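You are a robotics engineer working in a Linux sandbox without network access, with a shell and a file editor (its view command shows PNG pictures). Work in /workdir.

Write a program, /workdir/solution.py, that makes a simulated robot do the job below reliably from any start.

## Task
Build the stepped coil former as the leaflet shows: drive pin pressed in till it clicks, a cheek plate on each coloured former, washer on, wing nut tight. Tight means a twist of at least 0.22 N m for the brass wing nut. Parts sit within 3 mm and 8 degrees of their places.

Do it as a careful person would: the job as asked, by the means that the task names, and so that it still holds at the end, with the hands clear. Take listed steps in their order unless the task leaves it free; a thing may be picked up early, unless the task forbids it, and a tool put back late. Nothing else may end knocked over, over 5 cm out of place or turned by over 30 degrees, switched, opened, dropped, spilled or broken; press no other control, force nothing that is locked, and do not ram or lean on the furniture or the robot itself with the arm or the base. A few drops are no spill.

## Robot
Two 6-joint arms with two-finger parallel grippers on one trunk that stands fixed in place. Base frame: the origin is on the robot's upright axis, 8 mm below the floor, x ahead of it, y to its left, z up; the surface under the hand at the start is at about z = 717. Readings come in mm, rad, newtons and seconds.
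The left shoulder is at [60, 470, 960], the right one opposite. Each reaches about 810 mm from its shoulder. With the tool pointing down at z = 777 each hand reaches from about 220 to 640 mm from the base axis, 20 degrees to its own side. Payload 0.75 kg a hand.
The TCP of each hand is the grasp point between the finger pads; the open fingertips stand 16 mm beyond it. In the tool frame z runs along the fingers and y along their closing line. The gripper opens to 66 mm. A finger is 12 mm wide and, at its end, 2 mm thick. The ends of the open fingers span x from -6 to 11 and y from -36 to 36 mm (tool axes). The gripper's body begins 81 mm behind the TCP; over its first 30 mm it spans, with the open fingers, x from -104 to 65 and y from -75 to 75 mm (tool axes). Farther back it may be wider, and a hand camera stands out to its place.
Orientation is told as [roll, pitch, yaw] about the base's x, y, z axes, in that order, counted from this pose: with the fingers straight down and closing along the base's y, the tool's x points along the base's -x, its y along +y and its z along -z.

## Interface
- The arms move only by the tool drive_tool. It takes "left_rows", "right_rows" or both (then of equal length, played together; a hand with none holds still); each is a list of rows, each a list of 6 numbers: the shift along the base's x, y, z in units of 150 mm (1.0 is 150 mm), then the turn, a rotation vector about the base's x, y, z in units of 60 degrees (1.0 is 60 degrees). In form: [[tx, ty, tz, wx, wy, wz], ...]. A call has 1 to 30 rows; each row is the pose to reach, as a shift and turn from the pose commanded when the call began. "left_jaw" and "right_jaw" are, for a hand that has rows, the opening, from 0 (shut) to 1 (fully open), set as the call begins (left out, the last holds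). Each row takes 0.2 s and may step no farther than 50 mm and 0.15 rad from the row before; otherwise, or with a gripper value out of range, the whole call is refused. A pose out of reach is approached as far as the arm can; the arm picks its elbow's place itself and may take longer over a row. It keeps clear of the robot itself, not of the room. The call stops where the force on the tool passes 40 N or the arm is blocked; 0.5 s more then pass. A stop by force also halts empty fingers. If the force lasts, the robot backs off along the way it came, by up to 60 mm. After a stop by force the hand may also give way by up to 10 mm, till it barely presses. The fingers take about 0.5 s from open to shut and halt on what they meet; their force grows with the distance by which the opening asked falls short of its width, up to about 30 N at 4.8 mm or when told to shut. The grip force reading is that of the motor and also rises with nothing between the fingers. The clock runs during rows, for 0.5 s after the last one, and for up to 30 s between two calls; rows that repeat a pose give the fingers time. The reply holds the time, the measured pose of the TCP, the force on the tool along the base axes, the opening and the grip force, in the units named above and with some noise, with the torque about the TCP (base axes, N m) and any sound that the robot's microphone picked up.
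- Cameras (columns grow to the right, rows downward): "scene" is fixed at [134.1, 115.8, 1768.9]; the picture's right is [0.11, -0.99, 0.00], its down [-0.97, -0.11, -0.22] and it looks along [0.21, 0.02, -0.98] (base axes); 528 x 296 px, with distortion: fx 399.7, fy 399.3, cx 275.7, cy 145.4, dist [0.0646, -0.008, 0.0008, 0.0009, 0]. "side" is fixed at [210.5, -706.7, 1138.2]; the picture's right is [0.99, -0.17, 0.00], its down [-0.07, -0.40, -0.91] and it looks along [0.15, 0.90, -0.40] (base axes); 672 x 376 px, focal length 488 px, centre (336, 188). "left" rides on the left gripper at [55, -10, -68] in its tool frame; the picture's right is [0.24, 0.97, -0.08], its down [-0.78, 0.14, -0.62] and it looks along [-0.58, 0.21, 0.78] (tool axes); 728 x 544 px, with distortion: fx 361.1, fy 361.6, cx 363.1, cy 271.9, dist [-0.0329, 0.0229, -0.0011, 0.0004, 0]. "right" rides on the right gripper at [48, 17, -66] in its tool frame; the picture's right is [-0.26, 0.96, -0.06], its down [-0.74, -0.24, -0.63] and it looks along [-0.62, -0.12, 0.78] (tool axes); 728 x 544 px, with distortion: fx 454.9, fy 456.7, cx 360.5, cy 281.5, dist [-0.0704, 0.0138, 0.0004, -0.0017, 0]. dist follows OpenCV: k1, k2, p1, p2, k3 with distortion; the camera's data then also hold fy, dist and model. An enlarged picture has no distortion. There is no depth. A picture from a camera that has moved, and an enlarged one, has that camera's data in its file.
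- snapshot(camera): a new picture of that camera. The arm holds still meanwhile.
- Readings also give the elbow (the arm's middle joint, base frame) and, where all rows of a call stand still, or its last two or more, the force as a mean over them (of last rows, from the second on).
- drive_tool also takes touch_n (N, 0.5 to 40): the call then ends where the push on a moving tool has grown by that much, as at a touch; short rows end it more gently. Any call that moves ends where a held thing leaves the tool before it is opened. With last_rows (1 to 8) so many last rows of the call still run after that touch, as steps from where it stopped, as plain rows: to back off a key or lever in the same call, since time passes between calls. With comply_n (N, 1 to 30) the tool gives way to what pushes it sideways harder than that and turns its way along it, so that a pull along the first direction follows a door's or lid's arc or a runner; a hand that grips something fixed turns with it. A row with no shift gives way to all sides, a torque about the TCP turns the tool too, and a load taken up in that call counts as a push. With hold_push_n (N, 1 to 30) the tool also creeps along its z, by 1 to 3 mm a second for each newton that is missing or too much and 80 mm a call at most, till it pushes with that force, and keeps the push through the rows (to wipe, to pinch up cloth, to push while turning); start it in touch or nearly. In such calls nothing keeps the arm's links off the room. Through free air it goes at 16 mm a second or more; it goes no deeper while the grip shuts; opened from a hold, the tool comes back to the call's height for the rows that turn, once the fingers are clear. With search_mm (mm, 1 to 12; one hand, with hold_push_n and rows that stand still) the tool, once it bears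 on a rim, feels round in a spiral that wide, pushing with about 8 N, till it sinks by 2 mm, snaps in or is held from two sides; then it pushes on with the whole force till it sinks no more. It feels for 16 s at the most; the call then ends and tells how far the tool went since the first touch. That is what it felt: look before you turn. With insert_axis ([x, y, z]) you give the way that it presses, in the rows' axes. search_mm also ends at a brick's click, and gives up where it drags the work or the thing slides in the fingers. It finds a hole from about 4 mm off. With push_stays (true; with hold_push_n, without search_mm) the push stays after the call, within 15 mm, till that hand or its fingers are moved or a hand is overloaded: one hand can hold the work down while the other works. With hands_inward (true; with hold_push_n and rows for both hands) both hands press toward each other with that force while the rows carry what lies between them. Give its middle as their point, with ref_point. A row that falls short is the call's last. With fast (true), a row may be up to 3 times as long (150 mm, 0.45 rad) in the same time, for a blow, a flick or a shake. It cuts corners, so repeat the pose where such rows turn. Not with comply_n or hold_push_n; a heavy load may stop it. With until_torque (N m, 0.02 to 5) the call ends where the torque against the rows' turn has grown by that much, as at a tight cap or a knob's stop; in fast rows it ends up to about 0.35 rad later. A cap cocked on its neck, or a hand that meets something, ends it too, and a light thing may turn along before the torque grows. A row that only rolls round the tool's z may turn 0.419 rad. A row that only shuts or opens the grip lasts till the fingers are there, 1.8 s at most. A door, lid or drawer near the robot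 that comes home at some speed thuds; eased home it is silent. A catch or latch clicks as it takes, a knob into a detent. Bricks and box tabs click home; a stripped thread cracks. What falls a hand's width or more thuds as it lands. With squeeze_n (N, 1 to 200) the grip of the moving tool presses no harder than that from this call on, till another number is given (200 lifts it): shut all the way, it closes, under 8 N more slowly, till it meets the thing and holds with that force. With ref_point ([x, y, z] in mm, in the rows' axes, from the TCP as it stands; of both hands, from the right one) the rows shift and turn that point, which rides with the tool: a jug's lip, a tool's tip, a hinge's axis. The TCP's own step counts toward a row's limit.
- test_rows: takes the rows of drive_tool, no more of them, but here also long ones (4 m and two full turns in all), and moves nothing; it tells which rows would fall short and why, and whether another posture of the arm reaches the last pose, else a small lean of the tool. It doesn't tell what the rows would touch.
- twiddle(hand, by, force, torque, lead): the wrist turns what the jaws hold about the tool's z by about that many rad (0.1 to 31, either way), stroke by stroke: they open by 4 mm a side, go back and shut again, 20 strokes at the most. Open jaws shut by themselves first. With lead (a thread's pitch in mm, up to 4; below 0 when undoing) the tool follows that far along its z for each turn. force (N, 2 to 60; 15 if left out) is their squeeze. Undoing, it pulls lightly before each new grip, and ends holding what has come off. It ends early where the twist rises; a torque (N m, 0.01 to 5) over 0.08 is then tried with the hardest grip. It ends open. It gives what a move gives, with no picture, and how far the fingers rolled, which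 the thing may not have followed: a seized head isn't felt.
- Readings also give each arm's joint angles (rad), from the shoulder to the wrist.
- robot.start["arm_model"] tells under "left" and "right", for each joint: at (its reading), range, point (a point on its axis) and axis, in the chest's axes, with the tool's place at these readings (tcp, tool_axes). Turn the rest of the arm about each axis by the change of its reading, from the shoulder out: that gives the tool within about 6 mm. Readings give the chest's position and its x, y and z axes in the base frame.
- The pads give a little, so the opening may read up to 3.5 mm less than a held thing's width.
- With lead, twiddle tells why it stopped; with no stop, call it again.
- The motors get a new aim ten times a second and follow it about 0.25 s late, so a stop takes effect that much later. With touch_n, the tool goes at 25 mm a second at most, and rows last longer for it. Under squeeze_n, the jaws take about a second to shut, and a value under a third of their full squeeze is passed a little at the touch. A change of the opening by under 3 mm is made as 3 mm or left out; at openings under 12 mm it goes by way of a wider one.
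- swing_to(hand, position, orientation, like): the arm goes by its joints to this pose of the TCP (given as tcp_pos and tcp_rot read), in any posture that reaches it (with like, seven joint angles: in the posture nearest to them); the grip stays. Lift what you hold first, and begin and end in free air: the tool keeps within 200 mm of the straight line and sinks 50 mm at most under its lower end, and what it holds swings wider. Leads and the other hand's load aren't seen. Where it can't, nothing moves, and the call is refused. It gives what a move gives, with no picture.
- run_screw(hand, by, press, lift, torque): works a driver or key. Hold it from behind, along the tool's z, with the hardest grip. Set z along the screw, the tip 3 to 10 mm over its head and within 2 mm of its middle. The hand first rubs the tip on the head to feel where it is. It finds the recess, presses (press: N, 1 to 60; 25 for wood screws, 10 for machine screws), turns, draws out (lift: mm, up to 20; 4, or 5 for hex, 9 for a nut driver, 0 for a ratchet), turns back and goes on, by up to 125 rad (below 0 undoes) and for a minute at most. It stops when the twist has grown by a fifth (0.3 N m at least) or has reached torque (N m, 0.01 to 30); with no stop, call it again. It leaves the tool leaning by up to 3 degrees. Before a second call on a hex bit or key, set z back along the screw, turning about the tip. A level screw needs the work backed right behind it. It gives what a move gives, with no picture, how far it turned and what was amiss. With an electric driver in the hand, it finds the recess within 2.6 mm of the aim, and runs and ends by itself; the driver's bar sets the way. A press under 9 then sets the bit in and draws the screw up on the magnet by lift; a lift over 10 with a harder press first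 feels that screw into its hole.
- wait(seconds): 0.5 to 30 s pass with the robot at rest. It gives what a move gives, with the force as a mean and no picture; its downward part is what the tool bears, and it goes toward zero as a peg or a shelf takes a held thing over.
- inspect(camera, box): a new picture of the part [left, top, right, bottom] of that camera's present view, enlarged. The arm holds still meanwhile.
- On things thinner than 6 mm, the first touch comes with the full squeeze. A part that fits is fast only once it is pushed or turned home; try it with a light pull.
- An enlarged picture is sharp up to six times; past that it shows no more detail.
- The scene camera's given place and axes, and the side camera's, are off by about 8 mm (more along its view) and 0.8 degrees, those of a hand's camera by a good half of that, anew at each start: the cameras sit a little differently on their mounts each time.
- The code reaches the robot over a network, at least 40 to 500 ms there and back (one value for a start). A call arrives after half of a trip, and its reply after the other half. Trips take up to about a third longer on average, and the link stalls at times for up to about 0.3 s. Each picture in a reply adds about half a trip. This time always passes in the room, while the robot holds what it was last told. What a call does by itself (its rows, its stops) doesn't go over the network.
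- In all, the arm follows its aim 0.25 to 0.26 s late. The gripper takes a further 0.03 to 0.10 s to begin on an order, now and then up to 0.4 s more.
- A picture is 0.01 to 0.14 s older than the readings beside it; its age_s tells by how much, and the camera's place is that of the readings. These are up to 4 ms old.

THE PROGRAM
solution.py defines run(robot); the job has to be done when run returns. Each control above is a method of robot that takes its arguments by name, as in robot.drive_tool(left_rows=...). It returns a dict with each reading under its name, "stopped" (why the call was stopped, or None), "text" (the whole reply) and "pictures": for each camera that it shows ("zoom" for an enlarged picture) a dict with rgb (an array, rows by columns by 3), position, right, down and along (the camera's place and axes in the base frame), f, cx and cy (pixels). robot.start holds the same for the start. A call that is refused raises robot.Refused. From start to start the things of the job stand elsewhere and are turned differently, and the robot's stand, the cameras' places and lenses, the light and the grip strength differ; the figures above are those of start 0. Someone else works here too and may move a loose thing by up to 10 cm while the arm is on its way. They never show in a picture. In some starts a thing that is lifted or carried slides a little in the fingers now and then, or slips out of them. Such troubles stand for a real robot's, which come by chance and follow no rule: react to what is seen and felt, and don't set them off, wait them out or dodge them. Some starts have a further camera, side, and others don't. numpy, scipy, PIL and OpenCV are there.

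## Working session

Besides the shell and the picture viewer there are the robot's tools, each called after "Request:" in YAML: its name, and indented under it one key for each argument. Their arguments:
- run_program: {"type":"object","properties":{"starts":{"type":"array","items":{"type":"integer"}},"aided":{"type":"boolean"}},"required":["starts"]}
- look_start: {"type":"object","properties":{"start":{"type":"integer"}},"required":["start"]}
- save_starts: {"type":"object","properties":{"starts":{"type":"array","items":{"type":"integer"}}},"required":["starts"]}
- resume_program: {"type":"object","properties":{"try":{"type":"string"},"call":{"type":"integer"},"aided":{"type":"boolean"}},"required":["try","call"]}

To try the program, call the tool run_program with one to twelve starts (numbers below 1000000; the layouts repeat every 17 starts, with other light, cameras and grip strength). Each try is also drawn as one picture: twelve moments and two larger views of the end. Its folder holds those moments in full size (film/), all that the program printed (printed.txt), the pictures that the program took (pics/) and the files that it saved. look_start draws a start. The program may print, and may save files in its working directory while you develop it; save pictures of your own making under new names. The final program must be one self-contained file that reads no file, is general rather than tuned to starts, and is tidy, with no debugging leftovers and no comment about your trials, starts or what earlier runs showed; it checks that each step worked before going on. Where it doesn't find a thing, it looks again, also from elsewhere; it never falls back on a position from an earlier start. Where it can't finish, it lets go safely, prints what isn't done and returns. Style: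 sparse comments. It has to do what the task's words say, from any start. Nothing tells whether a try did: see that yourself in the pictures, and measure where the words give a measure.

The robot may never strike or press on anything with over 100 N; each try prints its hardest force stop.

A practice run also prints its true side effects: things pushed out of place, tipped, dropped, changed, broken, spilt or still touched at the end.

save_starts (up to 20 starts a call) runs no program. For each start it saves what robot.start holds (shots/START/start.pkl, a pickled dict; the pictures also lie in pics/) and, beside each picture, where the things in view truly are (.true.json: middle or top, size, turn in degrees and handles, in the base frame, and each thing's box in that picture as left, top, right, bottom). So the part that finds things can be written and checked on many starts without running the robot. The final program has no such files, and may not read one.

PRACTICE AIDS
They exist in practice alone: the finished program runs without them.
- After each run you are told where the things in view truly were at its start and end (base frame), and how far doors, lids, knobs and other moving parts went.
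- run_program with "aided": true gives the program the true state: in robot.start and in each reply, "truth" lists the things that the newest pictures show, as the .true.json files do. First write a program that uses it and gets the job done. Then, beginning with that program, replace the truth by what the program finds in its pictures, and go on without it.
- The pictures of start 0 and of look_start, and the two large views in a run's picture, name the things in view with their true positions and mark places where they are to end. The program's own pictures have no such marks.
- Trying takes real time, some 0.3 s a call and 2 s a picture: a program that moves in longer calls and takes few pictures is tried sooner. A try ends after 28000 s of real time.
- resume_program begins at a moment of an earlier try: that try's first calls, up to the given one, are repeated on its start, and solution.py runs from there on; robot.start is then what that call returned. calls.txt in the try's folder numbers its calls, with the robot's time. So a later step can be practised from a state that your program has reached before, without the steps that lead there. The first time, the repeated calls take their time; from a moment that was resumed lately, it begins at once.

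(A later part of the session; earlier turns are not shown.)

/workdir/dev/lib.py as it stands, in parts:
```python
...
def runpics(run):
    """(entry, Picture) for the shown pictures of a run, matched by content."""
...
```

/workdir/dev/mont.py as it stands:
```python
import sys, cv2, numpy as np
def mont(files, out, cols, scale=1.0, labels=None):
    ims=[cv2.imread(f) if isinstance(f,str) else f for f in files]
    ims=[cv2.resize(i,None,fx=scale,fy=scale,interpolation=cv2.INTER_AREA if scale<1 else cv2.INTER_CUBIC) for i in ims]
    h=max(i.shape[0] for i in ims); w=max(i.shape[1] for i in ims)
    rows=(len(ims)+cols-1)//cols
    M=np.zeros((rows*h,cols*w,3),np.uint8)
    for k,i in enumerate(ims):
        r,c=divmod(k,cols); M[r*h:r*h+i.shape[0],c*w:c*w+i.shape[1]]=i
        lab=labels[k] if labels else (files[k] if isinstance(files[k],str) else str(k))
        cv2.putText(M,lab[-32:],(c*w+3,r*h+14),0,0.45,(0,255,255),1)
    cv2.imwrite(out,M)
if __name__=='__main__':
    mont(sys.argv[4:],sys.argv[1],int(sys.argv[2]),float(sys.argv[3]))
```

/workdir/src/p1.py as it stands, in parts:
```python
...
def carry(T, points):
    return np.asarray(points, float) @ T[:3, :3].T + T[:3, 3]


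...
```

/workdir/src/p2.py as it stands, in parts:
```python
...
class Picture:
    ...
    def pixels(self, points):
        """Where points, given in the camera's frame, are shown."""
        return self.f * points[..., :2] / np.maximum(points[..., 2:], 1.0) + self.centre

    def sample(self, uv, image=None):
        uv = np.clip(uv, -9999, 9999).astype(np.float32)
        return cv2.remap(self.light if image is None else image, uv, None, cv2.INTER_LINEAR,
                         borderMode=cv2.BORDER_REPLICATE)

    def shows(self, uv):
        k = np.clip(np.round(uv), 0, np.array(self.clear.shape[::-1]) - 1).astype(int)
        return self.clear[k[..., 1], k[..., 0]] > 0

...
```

View /workdir/v/m1.png

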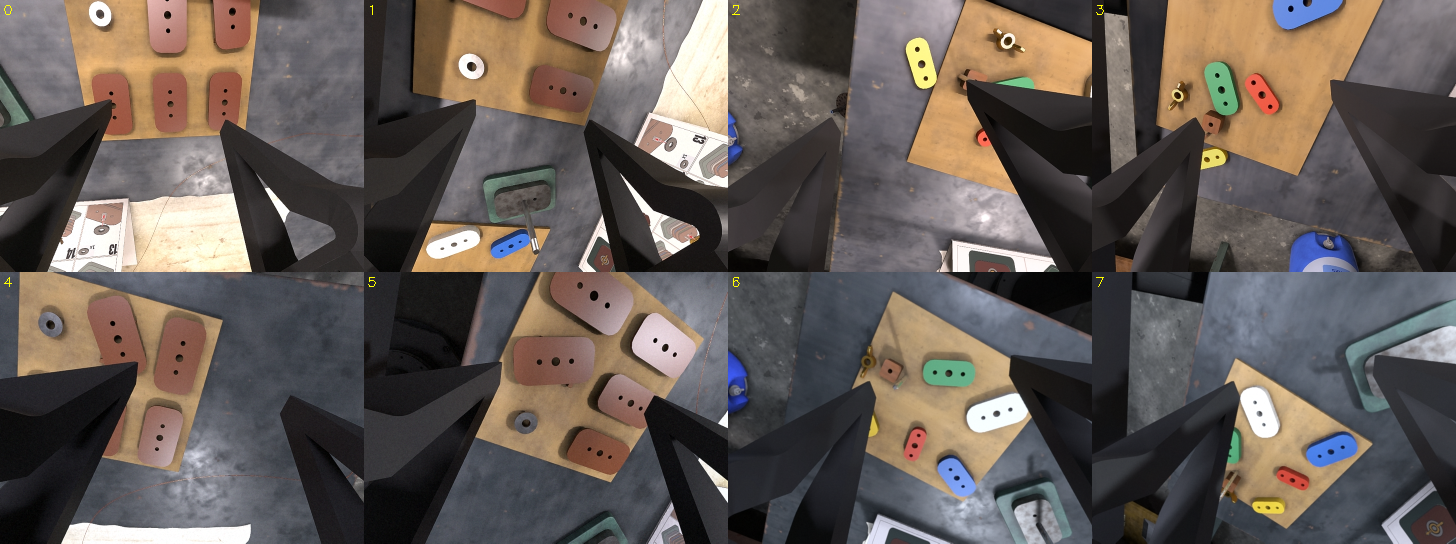

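```bash
cd /workdir/dev; cat > w3.py <<'E'
from lib import *
ims=[]
for run in ('008_start0','008_start5','008_start6','007_start1','007_start13','007_start14','007_start2','007_start8'):
    try: P=[p for e,p in runpics(run) if e['name']=='survey']
    except Exception as e: print(run,e); continue
    table=float([l for l in open(f'/workdir/runs/{run}/notes.txt') if ' table ' in l][0].split()[2])
    grid=np.stack(np.meshgrid(np.arange(130,640,2.),np.arange(-560,720,2.),table+8),-1)[:,:,0]
    W=[];V=[]
    for pic in P:
        pts=carry(inv(pic.cam),grid); uv=pic.pixels(pts); r,g,b=np.moveaxis(pic.sample(uv,pic.rgb),2,0)
        V.append(pic.shows(uv)&(pts[...,2]>20)); W.append((r-b)/(r+b+10))
    W=np.array(W);V=np.array(V); m=(W*V).sum(0)/(V.sum(0)+1e-3)
    print(run,np.histogram(m,np.arange(-.2,.6,.05))[0])
    ims.append(cv2.applyColorMap(np.uint8(np.clip((m.T[::-1,::-1]+0.2)*320,0,255)),cv2.COLORMAP_JET))
mont(ims,'/workdir/v/m1.png',2,1)
E
python3 w3.py
```

```text
008_start0 [  147   652  2130 11212 78154 34807  3557  1914  4280 14326  7861  2463   329   308   183]
008_start5 [  274  3005 68447 46804 11069  2268  5890 13645  5511  2261  1472   249    69    18     1]
008_start6 [   39    52  5105 39221 56775 21591  5477  2502  5295 10414  9400  5237   839   306   157]
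007_start1 [Errno 2] No such file or directory: '/workdir/runs/007_start1/log.pkl'
007_start13 [Errno 2] No such file or directory: '/workdir/runs/007_start13/log.pkl'
007_start14 [Errno 2] No such file or directory: '/workdir/runs/007_start14/log.pkl'
007_start2 [Errno 2] No such file or directory: '/workdir/runs/007_start2/log.pkl'
007_start8 [Errno 2] No such file or directory: '/workdir/runs/007_start8/log.pkl'
```

View /workdir/v/m1.png

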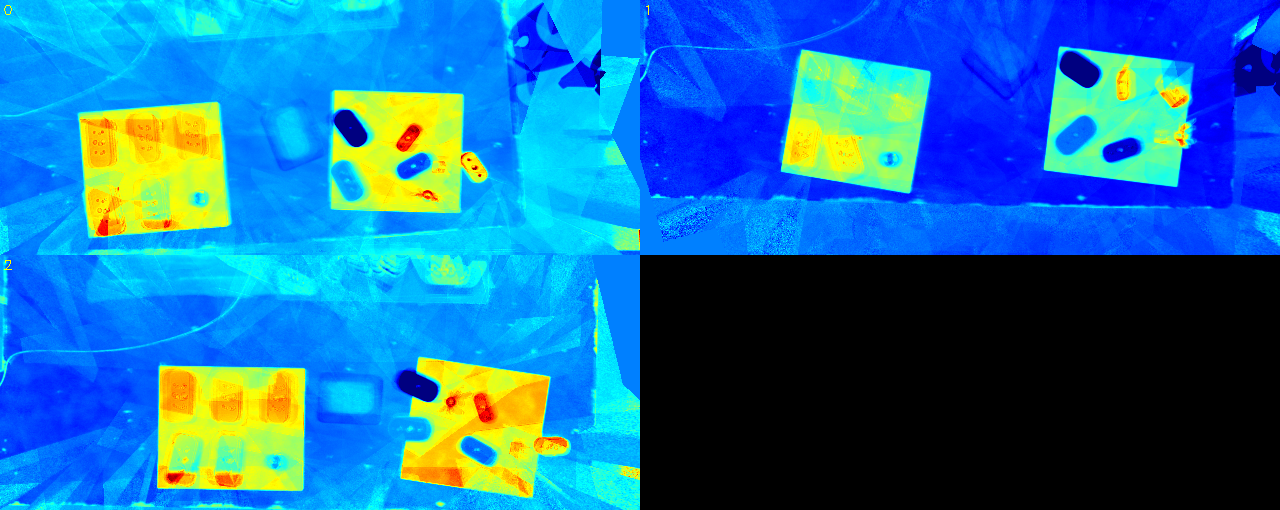

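```bash
cd /workdir; cat dev/e5.py; ls runs/029_start6; grep -v settle runs/029_start6/notes.txt | cut -c1-200 | head -24; grep -h "left the tool" runs/*/notes.txt | head -2 | cut -c1-300
```

```text
Job=Handler
def extra(r): return [l for l in r['text'].splitlines() if not l.startswith(('left_','right_','chest','clock','right joints','left joints'))]
def main(j):
    thing=j.every('pin')[0]; kind=thing.kind; s=j.scale; arm=j.arms[1]
    spin=j.best_spin(arm,kind,inv(arm.held))[1]; note('spin',heading(spin))
    def hand(h,x=0,y=0): return shift(x,y)@j.mandrel.pose@shift(PIN_X*s,0,94*s+h)@spin@inv(arm.held)
    tip=carry(arm.held,[0,0,-94*s])
    def where(): return carry(inv(j.mandrel.pose)@arm.pose()@arm.held,[0,0,-94*s])-[PIN_X*s,0,0]
    def top(): return carry(inv(j.mandrel.pose)@arm.pose()@arm.held,[0,0,0])-[PIN_X*s,0,0]
    for k in range(6):
        arm.move(hand(5)); arm.settle(hand(2,),0.6,5,tip); a=where()
        r=arm.move(hand(-7),2,pressing=True); note('TRY',a,where(),arm.force)
        if where()[2]<-3: break
        arm.move(hand(6),5,pressing=True); j.check_load(arm)
    checkpoint(j,'started')
    for z in (3,3,6,6,9,12,15,18,21,24,27):
        r=arm.press(hand(where()[2]),z); note('DOWN',z,where(),top(),arm.force,extra(r))
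    j.check_load(arm); arm.press(arm.pose(),0); note(where(),arm.force); arm.jaws(20); arm.move(hand(40)); arm.jaws(66); arm.load=None
    j.stack=('pin',); pics=[j.look(arm)]
    for roll in (0,1.2):
        j.go(arm,j.viewpoint(arm,at(j.mandrel.pose),roll,270)); pics.append(j.look(arm))
    j.refresh(j.mandrel,pics)
    for dz in (0,4,8):
        thing.pose=shift(z=dz)@j.mandrel.pose@j.seat('pin'); j.refresh(thing,pics,(0.3,0.3,8,0.002,0.002,0.01)); note(at(inv(j.mandrel.pose)@thing.pose)/s)
    checkpoint(j,'pinned')
calls.txt
film
film.png
log.pkl
notes.txt
pics
printed.txt
solution.py
47 plan nut 1.147 right tilt 0.0 33.582 0
51 refresh nut 0.885 1.0 [-0.25 -0.3  -0.47 -0.03  0.    1.29]
53 refresh nut 0.845 1.0 [ 0.05 -0.03 -0.2  -0.08 -0.01 -0.25]
57 at grip [ 0.46  0.11  0.77 -0.    0.    0.01]
58 width 19.6 19.582
60 held nut 0.847 0.929 [ 0.17  0.01  0.85  0.32 -0.9  -0.59] w 19.6
66 held nut 0.854 0.929 [ 0.02  0.03 -0.01  0.02 -0.46  0.33] w 19.6
66 refresh mandrel 0.91 0.856 [-0.12  0.17  0.19 -0.06  0.08  0.07]
68 held nut 0.803 0.929 [ 0.07 -0.03 -0.1  -0.06 -0.02 -0.07] w 19.6
70 TRY [ 0.41  0.28 -1.44  0.11 -0.98] [-4.2 -6.6  5.3]
71 NUT 0.842 [ 0.14 -0.07 -2.36] 1.083 -0.843 19.4
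72 press [ 0.17  0.58 -4.16  0.17 -0.98] [1.  0.5 2.2] []
73 NUT 0.839 [ 0.25 -0.05 -2.59] 1.035 -0.843 19.6
74 [-0.03  0.24 -4.15  0.13 -0.98]
76 NUT 0.87 [-0.02 -0.32 -2.27] 0.943 -0.84 65.9
77 back [ 1.66 -1.   -3.58  0.14  2.3 ]
81 push [-1.13  0.42  0.3   0.21  1.3 ] [ 6.5 11.2 -1. ] [-0.1, -0.03, 0.11] []
82 push [-0.15  0.71  0.76  0.42  0.3 ] [ 6.9  9.9 -1.2] [-0.09, 0.0, 0.12] []
84 NUT 0.883 [ 0.14 -0.21 -2.13] 0.497 1.223 65.9
86 back [ 0.07 -0.13 -1.8   0.41 -1.92]
88 push [ 0.53  0.23  0.08  0.1  -2.92] [ -6.7 -12.3   0.5] [0.08, 0.02, 0.13] []
89 push [-0.6  -1.06 -1.52  0.2   2.37] [ 1.8  5.2 -2.5] [-0.12, 0.01, 0.1] []
90 push [-1.21  0.35 -1.77  0.29  1.36] [ 2.2  4.2 -2. ] [0.09, -0.03, 0.14] []
91 push [-0.2   0.59 -1.67  0.36  0.37] [ 4.5  4.8 -1.6] [0.01, -0.09, 0.09] []
88 STOPPED stopped in row 2 (right hand): the held thing left the tool; the commanded pose is now the measured one
<run_path>.Trouble: the right arm was stopped: stopped in row 2 (right hand): the held thing left the tool; the commanded pose is now the measured one
```

```bash
cd /workdir; sed -n 1,14p dev/e4.py; grep -h -A8 "def pinfit" runs/02[0-4]_start6/solution.py | grep -i -E "roll|viewpoint" | head -3; grep -h "viewpoint(arm" runs/02[0-4]_start6/solution.py | sort -u | cut -c1-260
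```

```text
Job=Handler
def main(j):
    thing=j.every('pin')[0]; kind=thing.kind; s=j.scale
    plan=j.choose(thing,j.plans(thing,lambda a,g:j.best_spin(a,kind,g)[0])); arm=plan.arm
    pic=j.cover_load(j.take(thing,plan)); spin=j.best_spin(arm,kind,inv(arm.held))[1]; note('spin',heading(spin))
    def hand(h,x=0,y=0): return shift(x,y)@j.mandrel.pose@shift(PIN_X*s,0,94*s+h)@spin@inv(arm.held)
    tip=carry(arm.held,[0,0,-94*s])
    T=j.outlook(arm,hand(110),pic); note('outlook',at(inv(hand(110))@T)); j.go(arm,T); pics=[j.cover_load(j.check_load(arm))]; j.refresh(j.mandrel,pics)
    arm.move(hand(12),15); pics.append(j.cover_load(j.check_load(arm))); j.refresh(j.mandrel,pics); checkpoint(j,'hover')
    def where(): return carry(inv(j.mandrel.pose)@arm.pose()@arm.held,[0,0,-94*s])-[PIN_X*s,0,0]
    for off in [(0,0),(0,0),(1,0),(0,1),(-1,0),(0,-1),(2,0),(0,2),(-2,0),(0,-2),(0,0),(0,0),(0,0)]:
        arm.move(hand(5,*off)); arm.settle(hand(2.5,*off),0.6,5,tip); a=where()
        r=arm.move(hand(-6,*off),2,pressing=True); note('TRY',off,a,where(),arm.force)
        if off in((2,0),(0,-2)): h=arm.held; j.check_load(arm); arm.held=h
                T = self.viewpoint(arm, np.array([x, y]), *how)
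```

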